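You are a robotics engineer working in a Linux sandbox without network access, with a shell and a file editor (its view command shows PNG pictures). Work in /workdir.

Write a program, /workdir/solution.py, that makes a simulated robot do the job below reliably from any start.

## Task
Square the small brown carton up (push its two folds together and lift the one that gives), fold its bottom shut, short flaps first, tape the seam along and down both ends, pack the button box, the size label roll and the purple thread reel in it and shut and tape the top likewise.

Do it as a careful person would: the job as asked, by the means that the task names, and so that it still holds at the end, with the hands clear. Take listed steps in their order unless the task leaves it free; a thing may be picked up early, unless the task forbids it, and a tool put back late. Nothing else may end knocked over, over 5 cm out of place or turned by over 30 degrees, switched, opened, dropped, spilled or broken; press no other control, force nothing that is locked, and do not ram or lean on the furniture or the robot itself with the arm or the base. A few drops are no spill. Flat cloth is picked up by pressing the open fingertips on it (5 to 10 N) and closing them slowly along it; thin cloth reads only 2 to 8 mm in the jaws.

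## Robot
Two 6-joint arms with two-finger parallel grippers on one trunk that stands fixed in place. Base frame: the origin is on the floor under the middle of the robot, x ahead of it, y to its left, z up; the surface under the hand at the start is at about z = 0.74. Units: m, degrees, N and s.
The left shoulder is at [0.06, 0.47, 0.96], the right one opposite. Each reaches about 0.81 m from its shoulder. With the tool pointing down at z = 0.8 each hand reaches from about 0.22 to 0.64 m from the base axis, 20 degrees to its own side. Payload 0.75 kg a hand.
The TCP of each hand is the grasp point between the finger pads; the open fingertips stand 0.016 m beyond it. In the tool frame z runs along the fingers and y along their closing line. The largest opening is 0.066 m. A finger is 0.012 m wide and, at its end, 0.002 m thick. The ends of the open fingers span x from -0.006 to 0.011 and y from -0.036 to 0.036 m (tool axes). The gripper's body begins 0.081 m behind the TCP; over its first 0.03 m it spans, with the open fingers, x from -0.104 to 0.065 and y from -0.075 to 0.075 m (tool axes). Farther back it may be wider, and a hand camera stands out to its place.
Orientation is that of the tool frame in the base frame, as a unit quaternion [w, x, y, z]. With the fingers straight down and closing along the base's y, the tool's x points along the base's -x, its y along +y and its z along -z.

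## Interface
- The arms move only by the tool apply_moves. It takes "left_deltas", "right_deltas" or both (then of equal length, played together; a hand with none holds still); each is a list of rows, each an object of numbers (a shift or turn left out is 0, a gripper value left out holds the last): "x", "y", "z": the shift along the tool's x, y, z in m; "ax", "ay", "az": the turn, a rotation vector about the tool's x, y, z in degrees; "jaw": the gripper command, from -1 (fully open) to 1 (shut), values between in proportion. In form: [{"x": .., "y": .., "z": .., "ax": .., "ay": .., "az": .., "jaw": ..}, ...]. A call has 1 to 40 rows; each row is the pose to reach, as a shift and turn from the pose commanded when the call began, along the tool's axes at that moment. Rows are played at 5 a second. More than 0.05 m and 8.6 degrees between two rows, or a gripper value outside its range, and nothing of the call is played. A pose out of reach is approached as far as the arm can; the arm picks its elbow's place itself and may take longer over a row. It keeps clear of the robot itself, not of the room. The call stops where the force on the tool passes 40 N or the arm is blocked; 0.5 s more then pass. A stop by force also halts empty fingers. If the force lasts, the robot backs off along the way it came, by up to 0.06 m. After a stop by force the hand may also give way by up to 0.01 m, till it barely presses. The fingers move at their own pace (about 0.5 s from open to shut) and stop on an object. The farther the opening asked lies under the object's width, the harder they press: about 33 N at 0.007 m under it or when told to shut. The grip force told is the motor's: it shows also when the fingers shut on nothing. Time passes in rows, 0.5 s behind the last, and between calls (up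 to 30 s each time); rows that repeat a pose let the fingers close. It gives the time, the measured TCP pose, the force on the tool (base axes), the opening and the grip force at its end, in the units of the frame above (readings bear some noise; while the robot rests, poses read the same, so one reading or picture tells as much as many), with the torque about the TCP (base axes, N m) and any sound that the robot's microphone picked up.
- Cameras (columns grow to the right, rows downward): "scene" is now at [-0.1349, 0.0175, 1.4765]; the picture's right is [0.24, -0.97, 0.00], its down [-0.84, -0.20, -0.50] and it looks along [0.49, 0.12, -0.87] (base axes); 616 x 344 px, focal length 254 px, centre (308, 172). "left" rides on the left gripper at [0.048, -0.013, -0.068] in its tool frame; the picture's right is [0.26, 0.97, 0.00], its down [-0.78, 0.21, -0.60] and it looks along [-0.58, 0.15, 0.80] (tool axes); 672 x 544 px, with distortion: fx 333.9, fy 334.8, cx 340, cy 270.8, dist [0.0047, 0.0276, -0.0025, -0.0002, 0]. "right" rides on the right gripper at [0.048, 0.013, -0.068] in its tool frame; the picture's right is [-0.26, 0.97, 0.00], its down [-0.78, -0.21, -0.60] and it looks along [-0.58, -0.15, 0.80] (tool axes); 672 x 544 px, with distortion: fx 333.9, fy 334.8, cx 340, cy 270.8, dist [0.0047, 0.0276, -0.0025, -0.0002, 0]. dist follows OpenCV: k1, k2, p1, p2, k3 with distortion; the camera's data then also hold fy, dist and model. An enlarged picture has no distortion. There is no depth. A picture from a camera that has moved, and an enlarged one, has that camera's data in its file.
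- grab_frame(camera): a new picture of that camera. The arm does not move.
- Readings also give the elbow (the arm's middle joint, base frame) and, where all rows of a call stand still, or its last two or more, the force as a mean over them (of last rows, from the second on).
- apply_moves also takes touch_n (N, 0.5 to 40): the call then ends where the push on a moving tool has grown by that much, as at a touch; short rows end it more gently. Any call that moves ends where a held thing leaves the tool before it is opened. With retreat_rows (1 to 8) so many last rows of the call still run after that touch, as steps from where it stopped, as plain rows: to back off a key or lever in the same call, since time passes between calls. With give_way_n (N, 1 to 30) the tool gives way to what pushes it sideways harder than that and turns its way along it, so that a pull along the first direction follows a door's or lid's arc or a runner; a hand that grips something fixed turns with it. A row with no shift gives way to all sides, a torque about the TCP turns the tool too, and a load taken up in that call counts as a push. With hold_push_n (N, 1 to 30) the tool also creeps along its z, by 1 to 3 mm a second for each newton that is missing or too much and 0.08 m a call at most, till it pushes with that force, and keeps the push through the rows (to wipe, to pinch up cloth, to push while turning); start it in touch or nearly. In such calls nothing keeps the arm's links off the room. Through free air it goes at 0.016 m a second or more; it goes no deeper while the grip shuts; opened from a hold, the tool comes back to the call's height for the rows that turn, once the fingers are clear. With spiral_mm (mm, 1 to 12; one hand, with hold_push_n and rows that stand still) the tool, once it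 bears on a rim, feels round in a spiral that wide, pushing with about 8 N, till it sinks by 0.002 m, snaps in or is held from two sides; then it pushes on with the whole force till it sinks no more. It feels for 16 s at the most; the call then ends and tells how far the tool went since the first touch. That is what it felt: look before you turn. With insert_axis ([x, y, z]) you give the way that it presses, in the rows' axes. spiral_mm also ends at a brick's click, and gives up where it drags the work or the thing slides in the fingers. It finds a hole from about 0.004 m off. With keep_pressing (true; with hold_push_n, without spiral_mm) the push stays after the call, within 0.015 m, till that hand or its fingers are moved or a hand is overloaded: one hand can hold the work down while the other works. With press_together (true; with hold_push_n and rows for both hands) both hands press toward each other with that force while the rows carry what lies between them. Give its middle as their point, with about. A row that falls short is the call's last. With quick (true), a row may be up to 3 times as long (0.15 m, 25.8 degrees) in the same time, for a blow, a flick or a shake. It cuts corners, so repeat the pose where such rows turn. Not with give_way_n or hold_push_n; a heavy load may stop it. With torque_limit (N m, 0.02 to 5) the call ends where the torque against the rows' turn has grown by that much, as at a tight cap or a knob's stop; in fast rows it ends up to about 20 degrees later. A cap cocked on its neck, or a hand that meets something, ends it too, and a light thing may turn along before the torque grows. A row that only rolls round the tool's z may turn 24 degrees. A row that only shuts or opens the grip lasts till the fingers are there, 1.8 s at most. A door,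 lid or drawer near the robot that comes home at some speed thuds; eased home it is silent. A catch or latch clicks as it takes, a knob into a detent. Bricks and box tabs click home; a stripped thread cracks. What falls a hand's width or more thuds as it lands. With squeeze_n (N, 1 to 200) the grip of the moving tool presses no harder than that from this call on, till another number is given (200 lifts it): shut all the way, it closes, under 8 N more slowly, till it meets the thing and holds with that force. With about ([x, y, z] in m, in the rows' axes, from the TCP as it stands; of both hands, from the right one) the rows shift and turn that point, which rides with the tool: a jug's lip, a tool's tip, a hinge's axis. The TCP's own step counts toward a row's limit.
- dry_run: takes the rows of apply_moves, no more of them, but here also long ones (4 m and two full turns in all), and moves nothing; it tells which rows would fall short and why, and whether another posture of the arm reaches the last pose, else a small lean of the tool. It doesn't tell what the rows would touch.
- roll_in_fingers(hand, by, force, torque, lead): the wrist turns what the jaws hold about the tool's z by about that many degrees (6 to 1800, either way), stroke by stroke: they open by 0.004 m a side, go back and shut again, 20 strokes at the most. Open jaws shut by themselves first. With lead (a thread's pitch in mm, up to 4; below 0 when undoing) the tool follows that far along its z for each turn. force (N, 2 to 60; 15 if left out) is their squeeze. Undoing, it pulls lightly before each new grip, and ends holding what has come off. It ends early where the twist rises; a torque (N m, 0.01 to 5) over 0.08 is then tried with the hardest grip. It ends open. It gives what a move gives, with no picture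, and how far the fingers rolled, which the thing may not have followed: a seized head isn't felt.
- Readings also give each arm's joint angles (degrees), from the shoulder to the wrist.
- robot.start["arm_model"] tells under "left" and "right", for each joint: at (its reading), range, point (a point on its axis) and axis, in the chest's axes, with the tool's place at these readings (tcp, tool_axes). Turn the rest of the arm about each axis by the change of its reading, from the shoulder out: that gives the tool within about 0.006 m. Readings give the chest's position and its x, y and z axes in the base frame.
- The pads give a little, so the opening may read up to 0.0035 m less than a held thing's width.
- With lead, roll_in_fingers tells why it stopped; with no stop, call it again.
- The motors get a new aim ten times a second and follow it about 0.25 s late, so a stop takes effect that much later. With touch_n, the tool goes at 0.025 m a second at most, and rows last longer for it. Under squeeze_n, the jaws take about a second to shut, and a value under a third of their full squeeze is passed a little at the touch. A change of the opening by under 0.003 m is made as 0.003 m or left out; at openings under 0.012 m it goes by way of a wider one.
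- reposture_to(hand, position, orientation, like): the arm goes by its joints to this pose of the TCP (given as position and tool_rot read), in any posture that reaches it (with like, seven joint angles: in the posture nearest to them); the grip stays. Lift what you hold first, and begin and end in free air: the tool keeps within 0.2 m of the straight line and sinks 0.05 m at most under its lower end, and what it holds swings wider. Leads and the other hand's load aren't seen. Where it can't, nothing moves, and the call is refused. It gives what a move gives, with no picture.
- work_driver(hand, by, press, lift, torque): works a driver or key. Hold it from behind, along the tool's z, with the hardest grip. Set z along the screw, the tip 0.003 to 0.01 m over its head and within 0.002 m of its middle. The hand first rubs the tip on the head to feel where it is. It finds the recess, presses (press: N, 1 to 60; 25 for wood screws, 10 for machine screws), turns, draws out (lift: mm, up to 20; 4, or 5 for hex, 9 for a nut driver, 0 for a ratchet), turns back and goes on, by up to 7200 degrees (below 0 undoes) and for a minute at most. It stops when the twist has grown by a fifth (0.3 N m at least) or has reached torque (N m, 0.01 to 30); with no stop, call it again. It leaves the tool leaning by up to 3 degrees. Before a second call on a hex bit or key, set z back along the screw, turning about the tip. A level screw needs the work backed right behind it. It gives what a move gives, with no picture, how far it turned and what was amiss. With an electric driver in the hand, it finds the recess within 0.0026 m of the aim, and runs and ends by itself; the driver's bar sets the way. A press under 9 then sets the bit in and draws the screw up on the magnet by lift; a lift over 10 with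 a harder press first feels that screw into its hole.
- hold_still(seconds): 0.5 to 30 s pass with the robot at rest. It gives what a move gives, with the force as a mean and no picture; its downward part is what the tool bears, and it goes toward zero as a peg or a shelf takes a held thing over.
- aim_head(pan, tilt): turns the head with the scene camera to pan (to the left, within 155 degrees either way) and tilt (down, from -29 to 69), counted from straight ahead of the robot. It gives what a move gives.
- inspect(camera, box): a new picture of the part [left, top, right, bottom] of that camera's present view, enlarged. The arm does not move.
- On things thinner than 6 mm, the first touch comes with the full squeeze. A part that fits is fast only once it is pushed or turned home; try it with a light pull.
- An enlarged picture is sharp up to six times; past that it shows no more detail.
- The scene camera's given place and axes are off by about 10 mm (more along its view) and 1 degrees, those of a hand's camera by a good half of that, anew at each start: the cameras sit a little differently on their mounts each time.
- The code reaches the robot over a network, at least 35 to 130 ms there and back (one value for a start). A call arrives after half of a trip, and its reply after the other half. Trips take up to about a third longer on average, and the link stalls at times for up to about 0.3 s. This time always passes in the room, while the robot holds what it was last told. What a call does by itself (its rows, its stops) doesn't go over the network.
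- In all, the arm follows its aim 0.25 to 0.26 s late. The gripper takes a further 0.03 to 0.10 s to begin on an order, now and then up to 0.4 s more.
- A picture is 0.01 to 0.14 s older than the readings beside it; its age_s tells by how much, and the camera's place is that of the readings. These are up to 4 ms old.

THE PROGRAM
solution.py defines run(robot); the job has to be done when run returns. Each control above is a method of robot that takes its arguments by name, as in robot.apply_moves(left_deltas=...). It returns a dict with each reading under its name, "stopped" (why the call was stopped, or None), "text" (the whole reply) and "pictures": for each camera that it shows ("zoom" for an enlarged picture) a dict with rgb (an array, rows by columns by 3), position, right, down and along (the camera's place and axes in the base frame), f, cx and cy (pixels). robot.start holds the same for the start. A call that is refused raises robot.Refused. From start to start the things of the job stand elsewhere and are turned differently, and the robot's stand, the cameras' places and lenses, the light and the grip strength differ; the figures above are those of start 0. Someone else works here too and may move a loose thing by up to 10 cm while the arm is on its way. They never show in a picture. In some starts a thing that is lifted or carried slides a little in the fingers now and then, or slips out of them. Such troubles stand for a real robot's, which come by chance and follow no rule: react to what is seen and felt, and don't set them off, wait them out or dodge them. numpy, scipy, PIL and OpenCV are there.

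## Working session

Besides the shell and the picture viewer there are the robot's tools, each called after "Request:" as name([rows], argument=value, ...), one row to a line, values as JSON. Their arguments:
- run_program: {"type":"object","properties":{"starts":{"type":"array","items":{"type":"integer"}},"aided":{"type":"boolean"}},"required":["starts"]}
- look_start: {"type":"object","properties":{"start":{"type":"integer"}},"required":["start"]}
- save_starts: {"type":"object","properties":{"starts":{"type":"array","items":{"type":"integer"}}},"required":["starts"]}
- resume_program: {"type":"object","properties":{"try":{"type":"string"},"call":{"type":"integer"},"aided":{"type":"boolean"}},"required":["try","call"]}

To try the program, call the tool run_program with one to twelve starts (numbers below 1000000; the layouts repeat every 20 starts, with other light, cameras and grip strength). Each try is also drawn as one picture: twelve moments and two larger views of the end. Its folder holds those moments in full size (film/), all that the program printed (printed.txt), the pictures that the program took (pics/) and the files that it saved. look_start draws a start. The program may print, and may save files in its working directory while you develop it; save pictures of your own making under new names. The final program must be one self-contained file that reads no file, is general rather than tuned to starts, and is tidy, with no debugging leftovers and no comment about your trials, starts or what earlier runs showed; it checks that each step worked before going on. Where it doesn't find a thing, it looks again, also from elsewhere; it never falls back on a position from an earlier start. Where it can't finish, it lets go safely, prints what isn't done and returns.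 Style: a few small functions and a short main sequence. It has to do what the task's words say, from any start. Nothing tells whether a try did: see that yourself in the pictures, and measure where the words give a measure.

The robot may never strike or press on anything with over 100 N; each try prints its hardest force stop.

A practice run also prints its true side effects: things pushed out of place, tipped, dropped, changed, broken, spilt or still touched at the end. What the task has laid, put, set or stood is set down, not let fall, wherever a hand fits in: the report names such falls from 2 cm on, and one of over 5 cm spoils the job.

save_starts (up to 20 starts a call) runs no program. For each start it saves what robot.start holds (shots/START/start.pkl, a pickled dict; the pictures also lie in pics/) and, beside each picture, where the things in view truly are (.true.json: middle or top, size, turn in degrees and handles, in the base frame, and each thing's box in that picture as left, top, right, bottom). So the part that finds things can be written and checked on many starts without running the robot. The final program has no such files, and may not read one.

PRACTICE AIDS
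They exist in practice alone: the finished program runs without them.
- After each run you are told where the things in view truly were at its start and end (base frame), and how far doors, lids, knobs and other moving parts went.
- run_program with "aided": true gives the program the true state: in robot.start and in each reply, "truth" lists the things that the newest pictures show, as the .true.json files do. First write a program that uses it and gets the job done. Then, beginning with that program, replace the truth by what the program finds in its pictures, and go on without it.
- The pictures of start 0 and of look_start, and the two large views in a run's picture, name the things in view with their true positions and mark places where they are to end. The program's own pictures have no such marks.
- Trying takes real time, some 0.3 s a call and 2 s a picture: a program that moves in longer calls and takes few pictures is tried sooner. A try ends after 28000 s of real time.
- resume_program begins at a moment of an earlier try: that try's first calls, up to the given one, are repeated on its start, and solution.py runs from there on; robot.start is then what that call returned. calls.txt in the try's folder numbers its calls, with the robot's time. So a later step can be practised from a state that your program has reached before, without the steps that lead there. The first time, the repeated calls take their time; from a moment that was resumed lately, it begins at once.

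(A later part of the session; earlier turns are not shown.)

```bash
cd /workdir && cat dev/base.py && cat dev/kin.py && cat dev/dbg.py
```

```text
import numpy as np
import cv2
from scipy.spatial.transform import Rotation as Rot, Slerp

X, Y, Z = np.eye(3)
TABLE = 0.74


def unit(v):
    v = np.asarray(v, float)
    return v / np.linalg.norm(v)


def rot(axis, deg):
    return Rot.from_rotvec(unit(axis) * np.radians(deg)).as_matrix()


def frame(z, y):
    """Tool axes with the fingers along z and the closing line as near to y as can be."""
    z = unit(z)
    y = unit(np.asarray(y, float) - z * (z @ y))
    return np.column_stack([np.cross(y, z), y, z])


def quat_of(R):
    x, y, z, w = Rot.from_matrix(R).as_quat()
    return [float(w), float(x), float(y), float(z)]


def mat_of(q):
    return Rot.from_quat([q[1], q[2], q[3], q[0]]).as_matrix()


def turn_between(A, B):
    return np.degrees(Rot.from_matrix(A.T @ B).as_rotvec())


DOWN = frame(-Z, Y)


class Arm:
    def __init__(self, rig, name):
        self.rig, self.name = rig, name
        self.p, self.R = self.pos.copy(), self.axes.copy()
        self.jaw = -1.0

    pos = property(lambda s: np.array(s.rig.last[s.name + '_position']))
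    axes = property(lambda s: mat_of(s.rig.last[s.name + '_tool_rot']))
    force = property(lambda s: np.array(s.rig.last[s.name + '_ft_force']))
    width = property(lambda s: s.rig.last[s.name + '_width'])
    joints = property(lambda s: np.array(s.rig.last[s.name + '_joint angles']))


class Rig:
    def __init__(self, robot):
        self.robot, self.last = robot, robot.start
        self.L, self.R = Arm(self, 'left'), Arm(self, 'right')
        self.n = 0

    def call(self, name, **kw):
        r = getattr(self.robot, name)(**kw)
        self.n += 1
        if 'left_position' in r:
            self.last = r
        return r

    def jump(self, arm, p, R, like=None):
        kw = {} if like is None else {'like': [float(a) for a in like]}
        r = self.call('reposture_to', hand=arm.name, position=[float(a) for a in p], orientation=quat_of(R), **kw)
        arm.p, arm.R = np.array(p, float), R
        return r

    def play(self, paths, step=0.03, turn=7.0, **kw):
        """paths: {arm: [(p, R, jaw), ...]}, of equal lengths; None keeps a value."""
        arms = list(paths)
        cur = {a: (a.p, a.R, a.jaw) for a in arms}
        rows = {a: [] for a in arms}
        for k in range(len(paths[arms[0]])):
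            nxt = {}
            for a in arms:
                w = tuple(paths[a][k]) + (None,) * (3 - len(paths[a][k]))
                nxt[a] = tuple(c if v is None else v for v, c in zip(w, cur[a]))
            n = max(1, *[int(np.ceil(max(np.linalg.norm(nxt[a][0] - cur[a][0]) / step,
                                         np.linalg.norm(turn_between(cur[a][1], nxt[a][1])) / turn) - 1e-6)) for a in arms])
            for a in arms:
                (p0, R0, j0), (p1, R1, j1) = cur[a], nxt[a]
                v = np.radians(turn_between(R0, R1))
                for t in np.arange(1, n + 1) / n:
                    rows[a].append((p0 + (np.asarray(p1) - p0) * t, R0 @ Rot.from_rotvec(v * t).as_matrix(), j1))
            cur = {a: rows[a][-1] for a in arms}
        total = len(rows[arms[0]])
        i = 0
        while i < total:
            n = 1
            while n < 40 and i + n < total and all(np.linalg.norm(turn_between(a.R, rows[a][i + n][1])) < 170 for a in arms):
                n += 1
            args = {}
            for a in arms:
                args[a.name + '_deltas'] = [dict(zip(('x', 'y', 'z', 'ax', 'ay', 'az', 'jaw'), map(float, (*(a.R.T @ (p - a.p)), *turn_between(a.R, R), j))))
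                                            for p, R, j in rows[a][i:i + n]]
            r = self.call('apply_moves', **args, **kw)
            for a in arms:
                a.p, a.R, a.jaw = rows[a][i + n - 1]
            if r['stopped'] or 'out of reach' in r['text']:
                if 'as was asked' not in r['text']: print('STOP', (r['stopped'] or 'short')[:90])
                for a in arms:
                    a.p, a.R = a.pos, a.axes
                return r
            i += n
        return r

    def move(self, arm, p=None, R=None, jaw=None, **kw):
        return self.play({arm: [(p, R, jaw)]}, **kw)

    def look(self, cam):
        return self.call('grab_frame', camera=cam)['pictures'][cam]

    def zoom(self, cam, box):
        return self.call('inspect', camera=cam, box=[float(b) for b in box])['pictures']['zoom']


def project(pic, P):
    d = np.asarray(P, float) - pic['position']
    z = d @ pic['along']
    return np.stack([pic['cx'] + pic['f'] * (d @ pic['right']) / z, pic['cy'] + pic.get('fy', pic['f']) * (d @ pic['down']) / z], -1)


class Kin:
    """Closed-form kinematics of one arm, from the shoulder to the TCP."""
    UPPER, FORE, HAND, KINK = 0.30594, 0.3, 0.19975, np.radians(11.25)
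    LIMITS = np.array([[-175, 175], [-104, 70], [2, 178], [-175, 175], [-105, 126], [-175, 175]], float)

    def __init__(self, side):
        self.side = side
        self.shoulder = np.array([0.06, 0.47 * side, 0.96])

    def solve(self, p, R):
        """All postures that reach the pose, as (joints in degrees, elbow, wrist)."""
        w = np.asarray(p) - self.HAND * R[:, 2]
        d = w - self.shoulder
        rho, dist = np.hypot(d[0], d[1]), np.linalg.norm(d)
        if dist > self.UPPER + self.FORE - 1e-4 or dist < 0.05:
            return []
        yaw = np.arctan2(d[1], d[0])
        aim = np.arctan2(rho, d[2])
        a1 = aim - np.arccos((self.UPPER ** 2 + dist ** 2 - self.FORE ** 2) / (2 * self.UPPER * dist))
        a2 = aim + np.arccos((self.FORE ** 2 + dist ** 2 - self.UPPER ** 2) / (2 * self.FORE * dist))
        out_dir = np.array([np.cos(yaw), np.sin(yaw), 0])
        elbow = self.shoulder + self.UPPER * (np.sin(a1) * out_dir + np.cos(a1) * Z)
        fore = np.sin(a2) * out_dir + np.cos(a2) * Z
        side = np.cross(Z, out_dir)
        M = np.column_stack([np.cross(side, fore), side, fore]).T @ R @ np.diag([1., 1, 1])
        found = []
        for s in (1, -1):
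            pitch = s * np.arccos(np.clip(M[2, 2], -1, 1))
            roll = np.arctan2(s * M[1, 2], s * M[0, 2])
            spin = np.arctan2(s * M[2, 1], -s * M[2, 0])
            q = np.degrees([-self.side * yaw, a1 - self.KINK, a2 - a1 + self.KINK, -self.side * roll, pitch, -self.side * spin])
            found.append((q, elbow, w))
        return found

    def margin(self, q):
        return np.minimum(q - self.LIMITS[:, 0], self.LIMITS[:, 1] - q).min()

    def pose(self, q):
        """TCP position and tool axes at the joint angles q."""
        q = np.radians(q)
        yaw, a1, a2 = -self.side * q[0], q[1] + self.KINK, q[1] + q[2]
        out_dir = np.array([np.cos(yaw), np.sin(yaw), 0])
        fore, side = np.sin(a2) * out_dir + np.cos(a2) * Z, np.cross(Z, out_dir)
        R = np.column_stack([np.cross(side, fore), side, fore]) @ Rot.from_euler('ZYZ', [-self.side * q[3], q[4], -self.side * q[5]]).as_matrix()
        return self.shoulder + self.UPPER * (np.sin(a1) * out_dir + np.cos(a1) * Z) + self.FORE * fore + self.HAND * R[:, 2], R

# ---- debugging helpers
_T = {}
def truth(r, fresh=False):
    t = {t['name'].replace('small brown carton', 'c').strip(): t for t in (r.get('truth') or [])}
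    _T.update(t)
    return t if fresh else _T

def extra(r):
    skip = ('clock', 'left_', 'right_', 'chest', 'head', 'left joints', 'right joints')
    return ' | '.join(l for l in r['text'].split('\n') if not l.startswith(skip) and not l.startswith('stop'))

def show(g, tag='', r=None, arms='lr', q=False):
    r = r or g.last
    f = lambda v, k=1: ' '.join('%d' % round(x*k) for x in v)
    s = '#%d %s' % (g.n, tag)
    for a in (g.L, g.R):
        if a.name[0] in arms:
            s += ' |%s %s e %s F %s w%d' % (a.name[0].upper(), f(a.pos, 1000), f(a.pos - a.p, 1000), f(a.force), a.width*1000)
            er = a.R @ turn_between(a.R, a.axes)
            if np.linalg.norm(er) > 2.5: s += ' r ' + f(er)
            if q: s += ' q ' + f(a.joints[[0,1,3,4,5,6]])
    e = extra(r)
    if e: s += '\n    ' + e
    print(s)

def carton(r, quiet=False):
    t = truth(r, True)
    c = t.get('c')
    s = ''
    if c: s = 'carton %s yaw %s tilt %s z %s;' % (c['centre'], c['yaw'], c['tilt'], c['foot_top_z'])
    s += ' '.join('%s=%s' % (''.join(w[0] if w not in ('back','bottom') else w[:2] for w in k.split()[1:]), v['now']) for k, v in sorted(t.items()) if 'now' in v and k.startswith('c ') and abs(v['now']) > 0.5)
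    print('    ', s)
    return t

def snap(g, P, half=0.2, cam='scene'):
    """zoomed scene picture about point P"""
    if not hasattr(g, 'view') or g.view[0] != tuple(g.last['head pan, tilt']):
        g.view = (tuple(g.last['head pan, tilt']), g.look('scene'))
    pic = g.view[1]
    u, v = project(pic, P)
    w = pic['f'] * half / ((np.asarray(P) - pic['position']) @ pic['along'])
    r = g.call('inspect', camera='scene', box=[int(max(0,u - w)), int(max(0,v - w * .56)), int(min(616,u + w)), int(min(344,v + w * .56))])
    carton(r)
    return r
np.set_printoptions(suppress=True, linewidth=200)
import builtins
_log = open('log.txt', 'w')
def print(*a):
    builtins.print(*a, file=_log, flush=True)
def cam_at(C, along, right, side=-1):
    Rc = np.column_stack([[0.26*side, 0.97, 0.0], [-0.78, 0.21*side, -0.60], [-0.58, 0.15*side, 0.80]])
    u,_,vt = np.linalg.svd(Rc); Rc = u@vt
    a = unit(along); r_ = unit(np.array(right) - a * (a @ right))
    R = np.column_stack([r_, np.cross(a, r_), a]) @ Rc.T
    return np.array(C) - R @ [0.048, -0.013*side, -0.068], R

def lean(d, deg, y):
    return frame(np.sin(np.radians(deg))*unit(d) - np.cos(np.radians(deg))*Z, y)
def tcp(tip, R): return np.asarray(tip) - 0.016*R[:, 2]

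def lean(d, deg, y):
    return frame(np.sin(np.radians(deg))*unit(d) - np.cos(np.radians(deg))*Z, y)
def tcp(tip, R): return np.asarray(tip) - 0.016*R[:, 2]
def settle(g, a, goal, n=2, **kw):
    g.move(a, goal, **kw)
    for k in range(n): g.move(a, a.p + goal - a.pos)
def cpose(g):
    t = truth(g.last)['c']; c = np.array(t['centre']); u = rot(Z, t['yaw']) @ X
    c[2] = 0.74
    return c, u, np.cross(Z, u)
def go(g, arm, p, R, branch=None):
    K = Kin(1 if arm.name == 'left' else -1)
    sols = [s[0] for s in K.solve(p, R)]
    if not sols: print('NO IK', p); return g.jump(arm, p, R)
    q = max(sols, key=K.margin) if branch is None else sols[0 if branch > 0 else 1]
    return g.jump(arm, p, R, like=[q[0], q[1], 0, q[2], q[3], q[4], q[5]])
def gunlog(g):
    t = truth(g.last, True)
    for k, v in t.items():
        if 'tape' in k: print('     ', k, v.get('centre'), v.get('yaw'), v.get('tilt'), v.get('foot_top_z'), v.get('handles'))
def jgo(g, arm, p, R, branch=None):
    K = Kin(1 if arm.name == 'left' else -1)
    sols = [s[0] for s in K.solve(p, R)]
    q = max(sols, key=K.margin) if branch is None else sols[0 if branch > 0 else 1]
    q0 = arm.joints[[0, 1, 3, 4, 5, 6]]
    n = int(np.abs(q - q0).max() / 5) + 1
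    return g.play({arm: [K.pose(q0 + (q - q0) * t) for t in np.arange(1, n + 1) / n]})
def kin(arm): return Kin(1 if arm.name == 'left' else -1)
def branch(arm, poses):
    K = kin(arm); best = []
    for b in (0, 1):
        qs = [K.solve(p, R) for p, R, *_ in poses]
        if not all(qs): print('NO IK', [i for i, q in enumerate(qs) if not q]); qs = [q for q in qs if q]
        qs = np.array([q[b][0] for q in qs]); un = np.degrees(np.unwrap(np.radians(qs), axis=0))
        best.append(min(K.margin(q) for q in un))
    print('branches', np.round(best))
    return 1 if best[0] >= best[1] else -1
def cd(a): return np.cos(np.radians(a))
def sd(a): return np.sin(np.radians(a))
import json
_st = open('state.txt', 'w')
_call = Rig.call
def _logged(self, name, **kw):
    _st.write(json.dumps([self.n] + [[a.p.tolist(), a.R.tolist(), a.jaw] for a in (self.L, self.R)]) + '\n'); _st.flush()
    return _call(self, name, **kw)
Rig.call = _logged
def resumed(robot):
    g = Rig(robot); g.n = RESUME[0]
    for a, s in zip((g.L, g.R), RESUME[1:]): a.p, a.R, a.jaw = np.array(s[0]), np.array(s[1]), s[2]
    return g
def flush(g): g.call('hold_still', seconds=0.5)
def tube(g):
    """centre, u, v of the standing tube from the truth"""
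    t = truth(g.last); c = np.array(t['c']['centre']); b = np.array(t['c back wall']['centre'])
    u = rot(Z, t['c']['yaw']) @ X
    m = (c + b) / 2; v = np.cross(Z, u)
    return m, u, v * np.sign(v @ (b - c))
def place(g, goal, yaw, names='RBFL', zg=0.945):
    m, u, v = tube(g); ug = rot(Z, yaw) @ X; goal = np.array([*goal, m[2]])
    ang = np.degrees(np.arctan2(np.cross(u, ug)[2], u @ ug)); t = truth(g.last)
    best = None
    for name, wall in (('R', 'right'), ('B', 'back'), ('F', ''), ('L', 'left')):
        if name not in names: continue
        off = np.array(t[('c %s wall' % wall) if wall else 'c']['centre']) - m; off[2] = 0
        nrm = u if name in 'RL' else v
        for s in (1, -1):
            for ln in (-30, 0, 30):
                R0 = rot(nrm, ln) @ frame(-Z, s*nrm)
                path = [(m + (goal - m)*k + rot(Z, ang*k) @ off + (zg - m[2])*Z, rot(Z, ang*k) @ R0) for k in np.linspace(0, 1, 9)]
                qs = [kin(g.R).solve(p + 0.03*Z, R) for p, R in path]
                if all(qs):
                    q = np.degrees(np.unwrap(np.radians([x[0][0] for x in qs]), axis=0))
                    sc = min(kin(g.R).margin(x) for x in q) - abs(ln)*0.3
                    if best is None or sc > best[0]: best = (sc, name, s, ln, path)
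    print('place', best[:4], ang); path = best[4]
    p, R = path[0]
    jgo(g, g.R, p + 0.06*Z, R, 1); g.move(g.R, jaw=-1); settle(g, g.R, p, 1, step=0.01)
    g.play({g.R: [(None, None, j) for j in np.linspace(-0.8, 1, 8)]})
    off = g.R.p - p + 0.004*Z
    g.play({g.R: [(p + off, R) for p, R in path]}, turn=5)
    g.move(g.R, g.R.p - 0.004*Z); g.play({g.R: [(None, None, j) for j in np.linspace(0.7, -0.5, 6)]}); g.move(g.R, g.R.p + 0.08*Z)
    if 'cmd' in vars(g.robot):
        for x in g.robot.s['truth']:
            if 'carton' in x['name'] and 'centre' in x and 'leaf' not in x['name']:
                x['centre'] = list(goal + rot(Z, ang) @ (x['centre'] - m)); x['yaw'] = x.get('yaw', 0) + ang
import pickle
_rd = open('reads.pkl', 'wb')
def _logged2(self, name, **kw):
    pickle.dump((self.n, {k: v for k, v in self.last.items() if k not in ('pictures', 'arm_model')}, dict(_T)), _rd); _rd.flush()
    return _logged(self, name, **kw)
Rig.call = _logged2
def short_flap(g, wall, top=0.044, shift=0.015):
    a = g.R; t = truth(g.last); m, u, v = tube(g)
    H = np.array(t['c %s wall' % wall]['centre']); H[2] = m[2] + top
    n = rot(Z, (t['c left wall']['now'] - 90) * np.sign(np.cross(u, v)[2])) @ u; n *= np.sign(n @ (m - H))
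    k = np.cross(n, Z); k *= np.sign(k @ (H - kin(a).shoulder)); H = H + shift*k
    s = np.sign(np.cross(Z, k) @ n)
    d = lambda th: cd(th)*Z + sd(th)*n
    e = lambda th: sd(th)*Z - cd(th)*n
    def at(th, ph, w, load, r=0.043):
        T = H + r*d(th) + 0.0015*e(th) - load*Z
        return T + 0.016*d(ph) - w/2*e(ph), frame(-d(ph), -s*e(ph)), 1 if w < 0.004 else 1 - w/0.033
    p, R, _ = at(0, 0, 0.003, 0)
    jgo(g, a, p + 0.05*Z, R, 1); g.move(a, jaw=-0.3); settle(g, a, p, 1, step=0.01)
    g.play({a: [(None, None, j) for j in np.linspace(-0.2, 1, 6)]}); show(g, 'pinch', arms='r', q=True); carton(g.last)
    off = a.pos - p
    def go(seq, tag):
        g.play({a: [(at(*x)[0] + off, *at(*x)[1:]) for x in seq]}, step=0.01); show(g, tag, arms='r'); carton(g.last)
    go(np.linspace((0, 0, 0.003, 0.006), (58, 58, 0.003, 0.013), 10), 'bend')
    go(np.linspace((62, 58, 0.008, 0.013), (75, 52, 0.04, 0.011), 5), 'open'); snap(g, m + 0.04*Z, 0.25)
    go(np.linspace((75, 52, 0.04, 0.011), (115, 0, 0.04, 0.008), 9), 'upright'); snap(g, m + 0.04*Z, 0.25)
    g.move(a, a.p + 0.07*Z, step=0.015); carton(g.last)
    C = H + off + 0.012*n + 0.016*Z
    g.move(a, C + 0.05*Z, jaw=-1); settle(g, a, C - 0.034*Z, 1, step=0.008); show(g, 'straddle', arms='r'); carton(g.last)
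    g.play({a: [(None, None, 1 - w/0.033) for w in np.linspace(0.06, 0.032, 6)] + [(None,)]*5}); show(g, 'crease', arms='r'); snap(g, m + 0.04*Z, 0.25)
    g.play({a: [(None, None, 1 - w/0.033) for w in np.linspace(0.04, 0.066, 4)]})
    g.move(a, a.p + 0.13*Z, step=0.015); snap(g, m + 0.04*Z, 0.25)
def gunpose(P, s, phi, T=(np.array([0.048 - 0.2345, 0.031, -0.006]), lean(X, 45, Y))):
    a = cd(phi)*s - sd(phi)*Z; w = np.cross(s, Z); Gm = np.column_stack([a, np.cross(w, a), w])
    return P + Gm @ T[0], Gm @ T[1]
def roller(g, m, u, top):
    a = g.R; Gm = a.axes @ lean(X, 45, Y).T; P = a.pos - Gm @ [0.048 - 0.2345, 0.031, -0.006]
    loc = lambda P: np.round([(P - m) @ u * 1000, (P - m) @ np.cross(Z, u) * 1000, (P[2] - top)*1000]).astype(int)
    s = 'roller read %s' % loc(P); t = truth(g.last, True).get('red tape gun')
    if t and t.get('handles'):
        h = np.array(t['handles'][0]); e = unit(np.array(t['centre']) - h); w = unit(Gm[:, 2] - e*(e @ Gm[:, 2])); f = np.cross(w, e)
        A = cd(10.9)*e - sd(10.9)*f; s += ' true %s pitch %.0f' % (loc(h + 0.2345*A - 0.031*np.cross(w, A)), np.degrees(np.arctan2(-A[2], A @ u)))
    print('    ', s, [k for k in truth(g.last, True) if 'tape' in k and 'gun' not in k])
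TF = (np.array([0.048 - 0.2345, 0.031, -0.006]), lean(X, 40, -Y))
def roller2(g, m, u, top, T=TF):
    a = g.R; Gm = a.axes @ T[1].T; P = a.pos - Gm @ T[0]
    loc = lambda P: np.round([(P - m) @ u * 1000, (P - m) @ np.cross(Z, u) * 1000, (P[2] - top)*1000]).astype(int)
    s = 'roller read %s' % loc(P); t = truth(g.last, True).get('red tape gun'); Q = P
    if t and t.get('handles'):
        h = np.array(t['handles'][0]); e = unit(np.array(t['centre']) - h); w = unit(Gm[:, 2] - e*(e @ Gm[:, 2])); f = np.cross(w, e)
        A = cd(10.9)*e - sd(10.9)*f; Q = h + 0.2345*A - 0.031*np.cross(w, A); s += ' true %s pitch %.0f' % (loc(Q), np.degrees(np.arctan2(-A[2], A @ u)))
    print('    ', s, [k for k in truth(g.last, True) if 'tape' in k and 'gun' not in k])
    return Q
def tube(g):
    t = truth(g.last); c = np.array(t['c']['centre']); b = np.array(t['c back wall']['centre']); th = t['c left wall']['now']
    u = rot(Z, t['c']['yaw']) @ X; v = np.cross(Z, u); v = v * np.sign(v @ (b - c))
    return c + 0.0663*(cd(th)*u + sd(th)*v), u, v
```

```bash
cd /workdir && for f in e13 e14 e17 e21 e23 e22 e24; do echo "#### $f"; cat dev/$f.py; done
```

```text
#### e13

def run(robot):
    g = Rig(robot)
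    g.call('aim_head', pan=-20, tilt=50)
    c = np.array([0.477, -0.115, 0.74]); u = rot(Z, -90) @ X; v = np.cross(Z, u)
    RL = rot(v, -20) @ lean(v, 38, v)
    def hand(tip, e, gap=0.066):
        R = rot(v, -e) @ frame(-cd(30)*u + sd(30)*v, Z)
        return tcp(tip, R) + gap/2*R[:, 1], R
    tl = tcp(c + 0.010*u - 0.114*v, RL); tr, RR = hand(c + 0.240*u - 0.01*v, 60)
    b = branch(g.R, [(tr, RR), hand(c + 0.2*u + 0.1*Z, 30), hand(c + 0.2*u + 0.2*Z, 0)])
    jgo(g, g.R, tr + 0.1*Z, RR, b); g.jump(g.L, tl + 0.1*Z, RL)
    g.play({g.L: [(tl + 0.03*Z - 0.020*v, RL, 1)], g.R: [(tr + 0.025*Z, RR, -1)]})
    for a in (g.L, g.R):
        r = g.move(a, a.p - 0.04*Z, step=0.003, touch_n=12)
    show(g, 'touch', q=True); print(tr)
    z0 = g.L.pos[2]
    goal = np.array([*(tl - 0.012*v)[:2], z0 + 0.010])
    settle(g, g.L, goal)
    g.move(g.L, g.L.p + 0.020*v - 0.006*Z, step=0.003)
    g.move(g.L, g.L.p + 0.004*v - 0.016*Z, step=0.003); show(g, 'pinned', arms='l')
    snap(g, c, 0.25)
    g.move(g.R, g.R.p - 0.030*u + 0.001*Z, step=0.004); show(g, 'in'); t = carton(g.last)
    c, u, v = cpose(g)
    hinge = c + 0.095*u - 0.02*v
    def at(a):
        return hand(hinge + np.interp(a, [0, 60], [0.112, 0.092])*(cd(a)*u + sd(a)*Z), np.interp(a, [5, 30], [60, 30]))
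    for a0, a1 in ((0, 25), (25, 60)):
        g.play({g.R: [at(a) for a in np.linspace(a0, a1, 2 + abs(a1 - a0)//3)]}); show(g, 'arc %d' % a1, arms='r'); snap(g, c + 0.06*u + 0.05*Z, 0.25)
    g.play({g.R: [hand(hinge + 0.1*(cd(a)*u + sd(a)*Z), 30) for a in np.linspace(60, 16, 14)]}); show(g, 'down', arms='r'); snap(g, c + 0.06*u + 0.05*Z, 0.25)
    g.move(g.L, g.L.pos + 0.010*Z - 0.01*v, step=0.005); g.move(g.L, g.L.p + 0.1*Z - 0.03*v); g.move(g.L, g.L.p + 0.15*Z - 0.2*u, jaw=-1); carton(g.last)
    c, u, v = cpose(g); fold = c - 0.095*u
    g.play({g.R: [hand(fold + 0.288*(cd(a)*u + sd(a)*Z), 28) for a in np.linspace(6, 26, 10)]}); show(g, 'plank', arms='r'); snap(g, c + 0.06*u + 0.05*Z, 0.25)
    tip = fold + 0.288*(cd(26)*u + sd(26)*Z)
    g.play({g.R: [(*hand(tip, 28, w), 1 - w/0.033) for w in np.linspace(0.06, 0.0, 8)]}); show(g, 'pinch', arms='r'); snap(g, c + 0.06*u + 0.05*Z, 0.25)
    p, R = hand(c + 0.2*u + 0.2*Z, 0, 0)
    g.move(g.R, p, R, step=0.015, turn=4); show(g, 'level', arms='r', q=True); snap(g, c + 0.06*u + 0.15*Z, 0.3)
    R = rot(u, -90) @ R
    g.move(g.R, p, R, turn=6); show(g, 'rolled', arms='r', q=True); snap(g, c + 0.06*u + 0.15*Z, 0.3)
    flush(g)
    t = truth(g.last); c = np.array(t['c']['centre']); u = rot(Z, t['c']['yaw']) @ X; v = np.cross(Z, u)
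    p = g.R.p + (0.854 + 0.003 - c[2])*Z + 0.03*u
    g.move(g.R, p, step=0.01); show(g, 'stood', arms='r', q=True); snap(g, c, 0.3)
    c = np.array(t['c']['centre']); fold = c - 0.095*u + 0.003*v; fold[2] = 0.854
    RL = lean(u, 60, -v); tl = tcp(fold + 0.015*u, RL)
    b = branch(g.L, [(tl, RL), (tl + 0.08*u, RL)])
    jgo(g, g.L, tl - 0.04*u + 0.05*Z, RL, b); settle(g, g.L, tl - 0.04*u); g.look('left'); settle(g, g.L, tl, 1, step=0.01); show(g, 'around', q=True)
    g.play({g.L: [(None, None, 0.55)], g.R: [(None, None, 0.55)]}); show(g, 'notch'); snap(g, c + 0.06*u, 0.3); g.look('left'); flush(g)
    for k in range(6):
        g.play({g.L: [(g.L.p + 0.012*u,)], g.R: [(g.R.p - 0.012*u,)]}, step=0.003); show(g, 'push'); snap(g, c + 0.06*u, 0.3)
    flush(g)
#### e14

def run(robot):
    g = resumed(robot)
    snap(g, [0.47, -0.15, 0.85], 0.3)
    t = truth(g.last); c = np.array(t['c']['centre']); u = rot(Z, t['c']['yaw']) @ X; v = np.cross(Z, u)
    g.move(g.R, g.R.p - 0.008*Z, step=0.003); show(g, 'down', arms='r'); carton(g.last)
    g.play({g.R: [(None, None, j) for j in np.linspace(0.7, -1, 10)]}); carton(g.last)
    g.move(g.R, g.R.p + 0.05*u + 0.01*Z, step=0.01); show(g, 'free', arms='r'); snap(g, c + 0.06*u, 0.3)
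    c = np.array(t['c']['centre']); u = rot(Z, t['c']['yaw']) @ X; v = np.cross(Z, u); th = t['c left wall']['now']
    A = c - 0.097*u + 0.002*v; B = c + 0.095*u + 0.131*(cd(th)*u + sd(th)*v); A[2] = B[2] = 0.854
    d = unit(B - A); n = np.cross(Z, d)
    def pusher(P, s):
        h = cd(45)*s*d + sd(45)*n
        R = frame(cd(25)*h - sd(25)*Z, np.cross(Z, h))
        out = unit(R[:, 1] * (R[:, 1] @ (s*d)))
        return P + 0.009*R[:, 2] - 0.012*out, R
    (pl, RL), (pr, RR) = pusher(A, 1), pusher(B, -1)
    print(RL[:, 0], RR[:, 0])
    bl = branch(g.L, [(pl, RL), (pl + 0.04*d, RL)]); br = branch(g.R, [(pr, RR), (pr - 0.14*d, RR)])
    g.move(g.R, g.R.p + 0.06*Z, jaw=1)
    jgo(g, g.R, pr + 0.03*d + 0.06*Z, RR, br); jgo(g, g.L, pl - 0.03*d + 0.06*Z, RL, bl)
    g.play({g.L: [(pl - 0.02*d, None, 1)], g.R: [(pr + 0.02*d, None, 1)]}); show(g, 'beside', q=True); snap(g, c + 0.06*u, 0.3)
    for k in range(9):
        g.play({g.L: [(g.L.p + (0.02 if k < 2 else 0.004)*d,)], g.R: [(g.R.p - 0.02*d,)]}, step=0.003); show(g, 'push'); snap(g, c + 0.06*u, 0.3)
    flush(g)
#### e17

def run(robot):
    g = resumed(robot)
    P = [0.45, -0.15, 0.85]
    snap(g, P, 0.3)
    d = unit(g.R.pos - g.L.pos)
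    for k in range(3):
        g.call('hold_still', seconds=10); show(g, 'hold'); carton(g.last)
    pl, pr = g.L.p, g.R.p
    def release():
        g.play({g.L: [(pl - 0.035*d,)], g.R: [(pr + 0.085*d,)]}, step=0.005); show(g, 'release'); carton(g.last)
        for k in range(3):
            g.call('hold_still', seconds=8); carton(g.last)
        snap(g, P, 0.3)
    release()
    for e in (0.012, 0.03):
        g.play({g.L: [(pl,)], g.R: [(pr - e*d,)]}, step=0.005); show(g, 'push'); snap(g, P, 0.3)
        g.call('hold_still', seconds=10); carton(g.last)
        release()
    flush(g)
#### e21

def run(robot):
    g = resumed(robot)
    P = [0.43, -0.1, 0.9]; snap(g, P, 0.3)
    short_flap(g, 'right'); short_flap(g, 'left')
    g.move(g.R, g.R.p + [0.05, -0.2, 0]); snap(g, P, 0.3)
    flush(g)
#### e23

def run(robot):
    g = resumed(robot)
    P = [0.41, -0.18, 0.9]; snap(g, P, 0.3); a = g.R
    for wall, w1, hold in (('left', 0.032, 0.5), ('left', 0.032, 30), ('left', 0.02, 0.5), ('right', 0.032, 30), ('right', 0.02, 0.5)):
        t = truth(g.last); m, u, v = tube(g)
        H = np.array(t['c %s wall' % wall]['centre']); H[2] = m[2] + 0.044
        n = u * np.sign(u @ (m - H)); k = np.cross(n, Z); k *= np.sign(k @ (H - kin(a).shoulder)); H = H + 0.015*k
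        R = frame(-Z, np.sign(np.cross(Z, k) @ n)*n); C = H + 0.012*n + 0.016*Z
        g.move(a, C + 0.09*Z, R, -1); settle(g, a, C + 0.04*Z, 1); settle(g, a, C - 0.034*Z, 1, step=0.008)
        g.play({a: [(None, None, 1 - w/0.033) for w in np.linspace(0.06, w1, 6)]}); g.call('hold_still', seconds=hold); show(g, 'crease %s %s' % (wall, hold), arms='r'); carton(g.last)
        g.play({a: [(None, None, 1 - w/0.033) for w in np.linspace(w1 + 0.004, 0.05, 6)]}); carton(g.last)
        g.move(a, a.p + 0.07*Z, step=0.004); g.move(a, a.p + 0.06*Z); g.call('hold_still', seconds=3); snap(g, P, 0.3)
    flush(g)
#### e22

def run(robot):
    g = resumed(robot)
    P = [0.41, -0.18, 0.9]; snap(g, P, 0.3)
    m, u, v = tube(g)
    N = {g.L: -v, g.R: v}
    hl = rot(Z, -92) @ X
    RR = {g.L: frame(cd(24)*hl - sd(24)*Z, np.cross(hl, Z)), g.R: frame(cd(50)*v - sd(50)*Z, -np.cross(v, Z))}
    for a in RR:
        if RR[a][2, 0] > 0: RR[a] = RR[a] @ rot(Z, 180)
    def at(a, th, r=0.05, load=0):
        n = N[a]; h = m - 0.066*n + 0.048*Z
        return tcp(h + r*(cd(th)*Z + sd(th)*n) + 0.005*(sd(th)*Z - cd(th)*n) - load*Z, RR[a]), RR[a], 1
    g.move(g.R, g.R.p + [-0.05, -0.15, 0.02])
    for a in (g.R, g.L):
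        p, R, _ = at(a, -25); b = branch(a, [at(a, th) for th in (-25, 0, 90)])
        g.move(a, jaw=1); jgo(g, a, p + 0.06*Z - 0.02*N[a], R, b); settle(g, a, p, 1)
    off = {a: a.p - at(a, -25)[0] for a in N}
    show(g, 'ready', q=True); snap(g, m + 0.05*Z, 0.25)
    def arc(t0, t1):
        g.play({a: [(at(a, th)[0] + off[a], at(a, th)[1]) for th in np.linspace(t0, t1, 2 + abs(t1 - t0)//6)] for a in N})
        show(g, 'arc %d' % t1); snap(g, m + 0.05*Z, 0.25)
    for t0, t1 in ((-25, 15), (15, 35), (35, 60), (60, 85), (85, 105)):
        arc(t0, t1)
    g.call('hold_still', seconds=20); carton(g.last)
    g.play({a: [(a.p + 0.08*Z,)] for a in N}, step=0.01); snap(g, m + 0.05*Z, 0.25)
    flush(g)
#### e24

def run(robot):
    g = resumed(robot)
    P = [0.40, -0.17, 0.9]; snap(g, P, 0.3)
    m, u, v = tube(g); top = m[2] + 0.05
    g.move(g.R, g.R.p + [0, -0.12, 0.03])
    RL = g.L.R; tl = tcp(m - 0.04*u - 0.035*v + 0.053*Z, RL)
    g.move(g.L, g.L.p + 0.02*Z); settle(g, g.L, tl + 0.06*Z, 1)
    for k in range(2):
        g.move(g.L, g.L.p - 0.04*Z, step=0.004); show(g, 'bars', arms='l'); snap(g, P, 0.25)
    G = rot(Z, 10); H = np.array([0.526, -0.456, 0.769]) + G @ [-0.0935, -0.018, 0]
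    R0 = lean(G[:, 0], 45, G[:, 1]); p0 = H + G @ [0.048, 0, -0.006]
    g.move(g.R, jaw=-1); jgo(g, g.R, p0 + 0.14*Z, R0); g.move(g.R, p0 + 0.04*Z); settle(g, g.R, p0, step=0.01); show(g, 'at', q=True, arms='r')
    g.move(g.R, jaw=1); g.move(g.R, g.R.p + 0.25*Z, step=0.015)
    m, u, v = tube(g); c = m + 0.05*Z
    b = 1
    jgo(g, g.R, *gunpose(c + 0.135*u + 0.08*Z, u, 80), b); show(g, 'turned', q=True, arms='r'); snap(g, c + 0.05*u + 0.05*Z, 0.3); roller(g, m, u, top)
    g.move(g.R, *gunpose(c + 0.135*u - 0.045*Z, u, 92), step=0.01); show(g, 'beside', q=True, arms='r'); snap(g, c + 0.05*u + 0.05*Z, 0.3); roller(g, m, u, top)
    flush(g)
```

```bash
cd /workdir && for f in e26 e27 e28 e29 e30; do echo "#### $f"; cat dev/$f.py; done; cat fake.py mk.sh lg.sh zs.sh ortho.py heard.py; ls runs | tail -5
```

```text
#### e26

def run(robot):
    g = resumed(robot)
    P = [0.38, -0.17, 0.9]; snap(g, P, 0.3)
    g.move(g.L, g.L.p - 0.025*Z, step=0.004); show(g, 'bars', arms='l'); carton(g.last)
    G = rot(Z, 10); H = np.array([0.526, -0.456, 0.769]) + G @ [-0.0935, -0.018, 0]
    R0 = G @ TF[1]; p0 = H + G @ [0.048, 0, -0.006]
    g.move(g.R, jaw=-1); jgo(g, g.R, p0 + 0.14*Z, R0, 1); g.move(g.R, p0 + 0.04*Z, step=0.01); settle(g, g.R, p0, step=0.01); show(g, 'at', q=True, arms='r'); snap(g, p0, 0.2)
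    g.move(g.R, jaw=1); g.move(g.R, g.R.p + 0.25*Z, step=0.015); show(g, 'up', q=True, arms='r')
    m, u, v = tube(g); top = m[2] + 0.05; c = m + 0.05*Z
    jgo(g, g.R, *gunpose(c + 0.135*u + 0.08*Z, u, 80, TF), 1); show(g, 'turned', q=True, arms='r')
    off = np.zeros(3)
    def go(tag, *pts, **kw):
        m, u1, v1 = tube(g); c = m + 0.05*Z
        g.play({g.R: [gunpose(c + s*u1 + z*Z + off, u, ph, TF) for s, z, ph in pts]}, step=0.005, **kw); show(g, tag, arms='r'); snap(g, P, 0.25); return roller2(g, m, u1, top)
    Q = go('beside', (0.135, -0.05, 92)); off = c + 0.135*u - 0.05*Z - Q; print(off)
    go('press', (0.098, -0.05, 95))
    go('up', (0.098, -0.01, 95))
    go('corner', (0.098, 0.012, 93), (0.08, 0.012, 90), (0.06, 0.003, 85))
    go('top', (0.01, 0.003, 75))
    g.move(g.L, g.L.p + 0.075*v + 0.01*Z, step=0.005); show(g, 'side', arms='l')
    go('top', (-0.05, 0.003, 70))
    go('top', (-0.11, 0.003, 65))
    go('over', (-0.135, 0.003, 60))
    go('down', (-0.125, -0.03, 55))
    go('down', (-0.11, -0.055, 55))
    go('tilt', (-0.11, -0.055, 70))
    go('tilt', (-0.11, -0.055, 82))
    go('away', (-0.15, -0.045, 82))
    go('away', (-0.16, 0.03, 82))
    flush(g)
#### e27

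def run(robot):
    g = resumed(robot)
    P = [0.38, -0.17, 0.9]; snap(g, P, 0.3)
    m, u, v = tube(g); top = m[2] + 0.05
    off = np.array([-0.0055, -0.021, 0.0127])
    def go(tag, *pts, step=0.005, **kw):
        m, u1, v1 = tube(g); c = m + 0.05*Z
        g.play({g.R: [gunpose(c + s*u1 + z*Z + off, u, ph, TF) for s, z, ph in pts]}, step=step, **kw); show(g, tag, arms='r'); snap(g, P, 0.25); return roller2(g, m, u1, top)
    go('relax', (0.032, 0.003, 72))
    g.move(g.L, g.L.pos + 0.015*Z, step=0.005); show(g, 'lift', arms='l'); snap(g, P, 0.25)
    m, u, v = tube(g)
    RL = g.L.R; tl = tcp(m - 0.04*u + 0.047*v + 0.053*Z, RL)
    g.move(g.L, jaw=-1); settle(g, g.L, tl + 0.015*Z, 2, step=0.01); show(g, 'side', arms='l'); snap(g, P, 0.25)
    g.move(g.L, g.L.p - 0.05*Z, step=0.005); show(g, 'hold', arms='l'); snap(g, P, 0.25)
    go('top', (-0.05, 0.003, 70))
    go('top', (-0.10, 0.003, 60))
    go('over', (-0.125, 0.003, 50), step=0.003)
    go('down', (-0.115, -0.03, 45), step=0.003)
    go('down', (-0.10, -0.055, 45), step=0.003)
    go('tilt', (-0.105, -0.055, 58), turn=2)
    go('tilt', (-0.105, -0.055, 70), turn=2)
    go('tilt', (-0.11, -0.055, 82), turn=2)
    go('away', (-0.15, -0.045, 82))
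    go('away', (-0.16, 0.03, 82))
    g.move(g.R, g.R.p + [0, -0.15, 0.03]); snap(g, P, 0.2)
    flush(g)
#### e28

def run(robot):
    g = resumed(robot)
    P = [0.36, -0.17, 0.88]; snap(g, P, 0.3)
    m, u, v = tube(g); top = m[2] + 0.05; u = rot(Z, -8) @ X; c = m + 0.05*Z
    off = np.array([-0.0085, -0.018, 0.0127])
    def go(tag, *pts, step=0.005, **kw):
        g.play({g.R: [gunpose(c + s*u + z*Z + off, u, ph, TF) for s, z, ph in pts]}, step=step, **kw); show(g, tag); snap(g, P, 0.2); m, u1, v1 = tube(g); return roller2(g, m, u1, top)
    go('edge', (-0.102, 0.003, 40), step=0.003)
    g.move(g.L, g.L.pos + 0.02*Z, step=0.005); RL = g.L.R; tl = tcp(m + 0.035*u - 0.01*v + 0.053*Z, RL)
    g.move(g.L, g.L.p + 0.07*u); settle(g, g.L, tl + 0.015*Z, 1, step=0.01); g.move(g.L, g.L.p - 0.06*Z, step=0.005); show(g, 'hold', arms='l')
    go('over', (-0.108, -0.005, 38), step=0.003)
    go('corner', (-0.104, -0.016, 36), (-0.088, -0.022, 35), step=0.003)
    go('down', (-0.082, -0.035, 35))
    go('down', (-0.082, -0.055, 35))
    go('off', (-0.112, -0.055, 35))
    go('on', (-0.115, -0.08, 45))
    go('tilt', (-0.115, -0.08, 58), turn=2)
    go('tilt', (-0.118, -0.08, 70), turn=2)
    go('away', (-0.15, -0.06, 62), (-0.16, 0.05, 62))
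    g.move(g.R, g.R.p + [0.15, -0.2, 0.03]); show(g, 'aside', arms='r'); g.move(g.L, g.L.pos + 0.06*Z, step=0.01); g.move(g.L, g.L.p + [0, 0.15, 0.03]); snap(g, P, 0.2)
    G = rot(Z, 10); H = np.array([0.526, -0.456, 0.769]) + G @ [-0.0935, -0.018, 0]
    R0 = G @ TF[1]; p0 = H + G @ [0.048, 0, -0.006]
    jgo(g, g.R, p0 + 0.25*Z, R0, 1); g.move(g.R, p0 + 0.05*Z, step=0.015); show(g, 'above', arms='r', q=True); snap(g, p0, 0.25); gunlog(g)
    g.move(g.R, p0 + 0.0*Z, step=0.005); show(g, 'down', arms='r'); gunlog(g); g.play({g.R: [(None, None, j) for j in np.linspace(0.3, -1, 6)]}); g.move(g.R, g.R.p + 0.15*Z, step=0.015); gunlog(g)
    m, u, v = tube(g); g.move(g.R, g.R.p + 0.1*Z)
    R = lean(u, 5, -np.cross(Z, -u)); R = R if R[:, 0] @ u > 0 else R @ rot(Z, 180)
    jgo(g, g.R, m + 0.15*u + 0.12*Z, R); g.move(g.R, g.R.p - 0.04*Z); g.look('right'); g.move(g.R, g.R.p + 0.04*Z)
    flush(g)
#### e29

def run(robot):
    g = resumed(robot)
    P = [0.38, -0.17, 0.86]; snap(g, P, 0.3)
    m, u, v = tube(g); S = {g.L: 1, g.R: -1}
    c0 = m - 0.024*Z; d = unit(0.0968*u - 0.068*v); yaw0 = np.degrees(np.arctan2(d[1], d[0]))
    def at(a, c, roll, gap, turn=0, pitch=33):
        n = S[a]*unit(u - v); b = pitch*cd(roll)
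        R = frame(cd(b)*n - sd(b)*Z, np.cross(n, Z)); R = R if R[2, 0] < 0 else R @ rot(Z, 180)
        M = rot(Z, turn) @ rot(u - v, roll)
        return tcp(c + M @ (-S[a]*(0.1183 + gap)*d + (0.033 - 0.006*abs(sd(b)))*n), M @ R), M @ R, -1
    c1 = np.array([0.40, -0.12, 0.96]); tn = -85 - yaw0; c2 = np.array([0.43, -0.15, 0.8155])
    def path(a, s): return [at(a, c0 + 0.14*Z, 0, 0.05), at(a, c0, 0, 0.05), at(a, c0, 0, -0.02)] + [at(a, c0 + (c1 - c0)*k, 0, -0.02, tn*k) for k in np.linspace(0, 1, 9)] + [at(a, c1, r, -0.02, tn) for r in np.linspace(0, 180*s, 19)] + [at(a, c2, 180*s, 0.05, tn)]
    for s in (1, -1):
        for a in S: print(s, a.name, branch(a, path(a, s)))
    s = SIGN
    for a in S:
        b = branch(a, path(a, s))
        p, R, _ = at(a, c0, 0, 0.035); g.move(a, jaw=-1); jgo(g, a, p + 0.13*Z, R, b); settle(g, a, p, 1, step=0.015)
    off = {a: a.p - at(a, c0, 0, 0.035)[0] for a in S}
    def go(tag, *pts, **kw):
        g.play({a: [(at(a, *x)[0] + off[a], at(a, *x)[1]) for x in pts] for a in S}, **kw); show(g, tag, q=True); snap(g, P, 0.3)
    go('squeeze', (c0, 0, -0.018), step=0.004)
    go('lift', (c0 + 0.09*Z, 0, -0.018), (c1, 0, -0.018, tn), step=0.01)
    go('roll', *[(c1, r, -0.018, tn) for r in np.linspace(0, 90*s, 19)])
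    go('roll', *[(c1, r, -0.018, tn) for r in np.linspace(90*s, 180*s, 19)])
    go('down', (c2 + 0.09*Z, 180*s, -0.018, tn), (c2 - 0.004*Z, 180*s, -0.018, tn), step=0.006)
    go('free', (c2, 180*s, 0.04, tn), step=0.005)
    g.play({a: [(a.p + 0.14*Z, None, 1)] for a in S}); snap(g, P, 0.3)
    flush(g)
SIGN = 1
#### e30

def run(robot):
    g = resumed(robot)
    P = [0.38, -0.17, 0.86]; snap(g, P, 0.3)
    g.play({a: [(a.p + 0.12*Z,)] for a in (g.L, g.R)})
    def trial(tag, pose, sq=0.015):
        m, u, v = tube(g); N = {g.L: -v, g.R: v}
        for a in N:
            p, R, j = pose(m, N[a]); p = p - 0.02*N[a]
            best = max((R, R @ rot(Z, 180)), key=lambda R: max(kin(a).margin(s[0]) for s in kin(a).solve(p, R)) - 500*(R[2, 0] > 0.3))
            g.move(a, jaw=j); jgo(g, a, p + 0.1*Z, best); settle(g, a, p, 1, step=0.015)
        g.play({a: [(a.p + (0.02 + sq)*N[a],)] for a in N}, step=0.004); show(g, tag + ' squeeze'); snap(g, P, 0.22)
        g.play({a: [(a.p + 0.055*Z,)] for a in N}, step=0.005); show(g, 'lift'); snap(g, P, 0.22)
        g.call('hold_still', seconds=3); carton(g.last)
        g.play({a: [(a.p - 0.055*Z,), (a.p - 0.055*Z - 0.04*N[a],), (a.p + 0.06*Z - 0.04*N[a],)] for a in N}, step=0.008); carton(g.last)
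    def pad(m, n):
        R = frame(cd(35)*n - sd(35)*Z, Z)
        return tcp(m - 0.068*n + 0.015*Z + 0.033*R[:, 1], R), R, -1
    def ends(m, n):
        R = frame(cd(8)*n - sd(8)*Z, np.cross(n, Z))
        return tcp(m - 0.069*n + 0.005*Z, R), R, 1
    trial('pad', pad); trial('ends', ends)
    flush(g)
"""kinematic stand-in: python3 fake.py RUN CALL | python3 fake.py shot N ; catches errors and reach trouble of solution.py"""
import sys, glob, pickle, os, runpy, numpy as np
os.makedirs('/tmp/fake', exist_ok=True); os.chdir('/tmp/fake')
S = runpy.run_path('/workdir/solution.py')
Kin, mat_of, quat_of, Rot = S['Kin'], S['mat_of'], S['quat_of'], S['Rot']
shot = pickle.load(open('/workdir/shots/%s/start.pkl' % (sys.argv[2] if sys.argv[1] == 'shot' else 6), 'rb'))
if sys.argv[1] == 'shot':
    st = shot
    import json
    st['truth'] = json.load(open(glob.glob('/workdir/shots/%s/pics/*scene*.true.json' % sys.argv[2])[0]))['things']
else:
    f = open(glob.glob('/workdir/runs/%s*/reads.pkl' % sys.argv[1])[0], 'rb'); last = None
    while True:
        try: x = pickle.load(f)
        except EOFError: break
        if x[0] <= int(sys.argv[2]) + 2: T = x[2]
        if x[0] == int(sys.argv[2]): last = x
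    st = last[1]; T = dict(T); T.update({t['name'].replace('small brown carton', 'c').strip(): t for t in st.get('truth') or []}); st['truth'] = list(T.values()); st['pictures'] = shot['pictures']
class Robot:
    class Refused(Exception): pass
    start = st
    def __init__(s):
        s.s = dict(st); s.n = 0
        R = S.get('RESUME'); s.cmd = {h: (np.array(R[i + 1][0]), np.array(R[i + 1][1])) if R else (np.array(st[h + '_position']), mat_of(st[h + '_tool_rot'])) for i, h in enumerate(('left', 'right'))}
    def put(s, h, p, R, free=False, like=None):
        K = Kin(1 if h == 'left' else -1); q0 = np.array(like or s.s[h + '_joint angles'])[[0, 1, 3, 4, 5, 6]]
        sols = [x[0] for x in K.solve(p, R)]
        s.cmd[h] = (p, R); s.s[h + '_position'], s.s[h + '_tool_rot'] = list(p), quat_of(R)
        if not sols: return 'reach'
        if not free: sols = [q0 + (q - q0 + 180) % 360 - 180 for q in sols]
        q = min(sols, key=lambda q: np.abs(q - q0).sum())
        s.s[h + '_joint angles'] = [q[0], q[1], 0, *q[2:]]
        if K.margin(q) < 0: return 'limit %s' % np.round(q)
    def reply(s): s.n += 1; return dict(s.s, text='', stopped=None, pictures={k: shot['pictures']['scene'] for k in ('scene', 'left', 'right', 'zoom')})
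    def apply_moves(s, **kw):
        for h in ('left', 'right'):
            p0, R0 = s.cmd[h]; bad = []
            for i, r in enumerate(kw.get(h + '_deltas', [])):
                e = s.put(h, p0 + R0 @ [r.get(k, 0) for k in 'xyz'], R0 @ Rot.from_rotvec(np.radians([r.get('a' + k, 0) for k in 'xyz'])).as_matrix())
                if 'jaw' in r: s.s[h + '_width'] = 0.033 * (1 - r['jaw'])
                if e: bad.append((i, e))
            if bad: print('call +%d %s rows %d:' % (s.n + 1, h, i + 1), bad[0], len(bad), np.round(s.cmd[h][0], 3))
        return s.reply()
    def reposture_to(s, hand, position, orientation, like=None):
        e = s.put(hand, np.array(position), mat_of(orientation), True, like)
        if e: print('jump', e)
        return s.reply()
    def __getattr__(s, k): return lambda **kw: s.reply()
r = Robot(); S['run'](r); print('ok', r.n, 'calls')
if len(sys.argv) > 3: print(open('log.txt').read())
#!/bin/bash
cd /workdir; cat dev/base.py dev/kin.py dev/dbg.py "$@" > solution.py
if [ -n "$RES" ]; then d=$(ls -d runs/${RES%%:*}*); echo "RESUME = $(grep "^\[${RES##*:}," $d/state.txt | tail -1)" >> solution.py; fi
#!/bin/bash
d=$(ls -d /workdir/runs/* | tail -1); echo $d; sed -E "s/ ?(batf|ftf|rtf|ltf|baw|rw)=[-0-9.]+//g; s/ z \[[^]]*\]//" $d/log.txt | uniq | cut -c1-${1:-220}; cat $d/printed.txt | tail -20
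#!/bin/bash
# montage of the zoom pictures of the last run: cols scale first last [pattern]
d=$(ls -d /workdir/runs/* | tail -1); rm -f /tmp/m.png
python3 /workdir/mont.py $1 $2 $(ls $d/pics/*.png | grep -E "${5:-zoom}" | grep -v /000_ | sed -n "${3:-1},${4:-99}p")
import json,numpy as np,cv2,sys
def load(f):
    p=json.load(open(f.replace('.png','.json'))); p={k:(np.array(v) if isinstance(v,list) else v) for k,v in p.items()}
    p['rgb']=cv2.imread(f)[:,:,::-1].copy(); return p
def proj(p,P):
    d=P-p['position']; z=d@p['along']; x=d@p['right']/z; y=d@p['down']/z
    if 'dist' in p and p['dist'] is not None:
        k1,k2,p1,p2,k3=p['dist']; r=x*x+y*y; s=1+k1*r+k2*r*r+k3*r**3
        x,y=x*s+2*p1*x*y+p2*(r+2*x*x),y*s+p1*(r+2*y*y)+2*p2*x*y
    return p['cx']+p['f']*x,p['cy']+p.get('fy',p['f'])*y
def ortho(p,x0,x1,y0,y1,z,res=0.0005,grid=0.02):
    xs=np.arange(x1,x0,-res);ys=np.arange(y1,y0,-res)
    P=np.stack(np.broadcast_arrays(xs[:,None],ys[None],z),-1)
    u,v=proj(p,P); im=cv2.remap(p['rgb'],u.astype('f4'),v.astype('f4'),cv2.INTER_CUBIC)
    if grid:
        for x in np.arange(np.ceil(x0/grid)*grid,x1,grid):
            r=int((x1-x)/res); im[r:r+1,::3]=(255,255,0); cv2.putText(im,'%.2f'%x,(0,r),0,0.35,(255,255,255))
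        for y in np.arange(np.ceil(y0/grid)*grid,y1,grid):
            c=int((y1-y)/res); im[::3,c:c+1]=(255,255,0); cv2.putText(im,'%.2f'%y,(c-15,10),0,0.35,(255,255,255))
    return im
import pickle, sys, glob
for run in sys.argv[1:]:
    f = open(glob.glob('/workdir/runs/%s*/reads.pkl' % run)[0], 'rb'); prev = None
    while True:
        try: x = pickle.load(f)
        except EOFError: break
        t = x[1].get('text', '')
        h = [l for l in t.split('\n') if 'heard' in l]
        if h and t != prev: print(run, x[0], h)
        prev = t
043_start6
044_start6
045_start6
046_start6
047_start6
```

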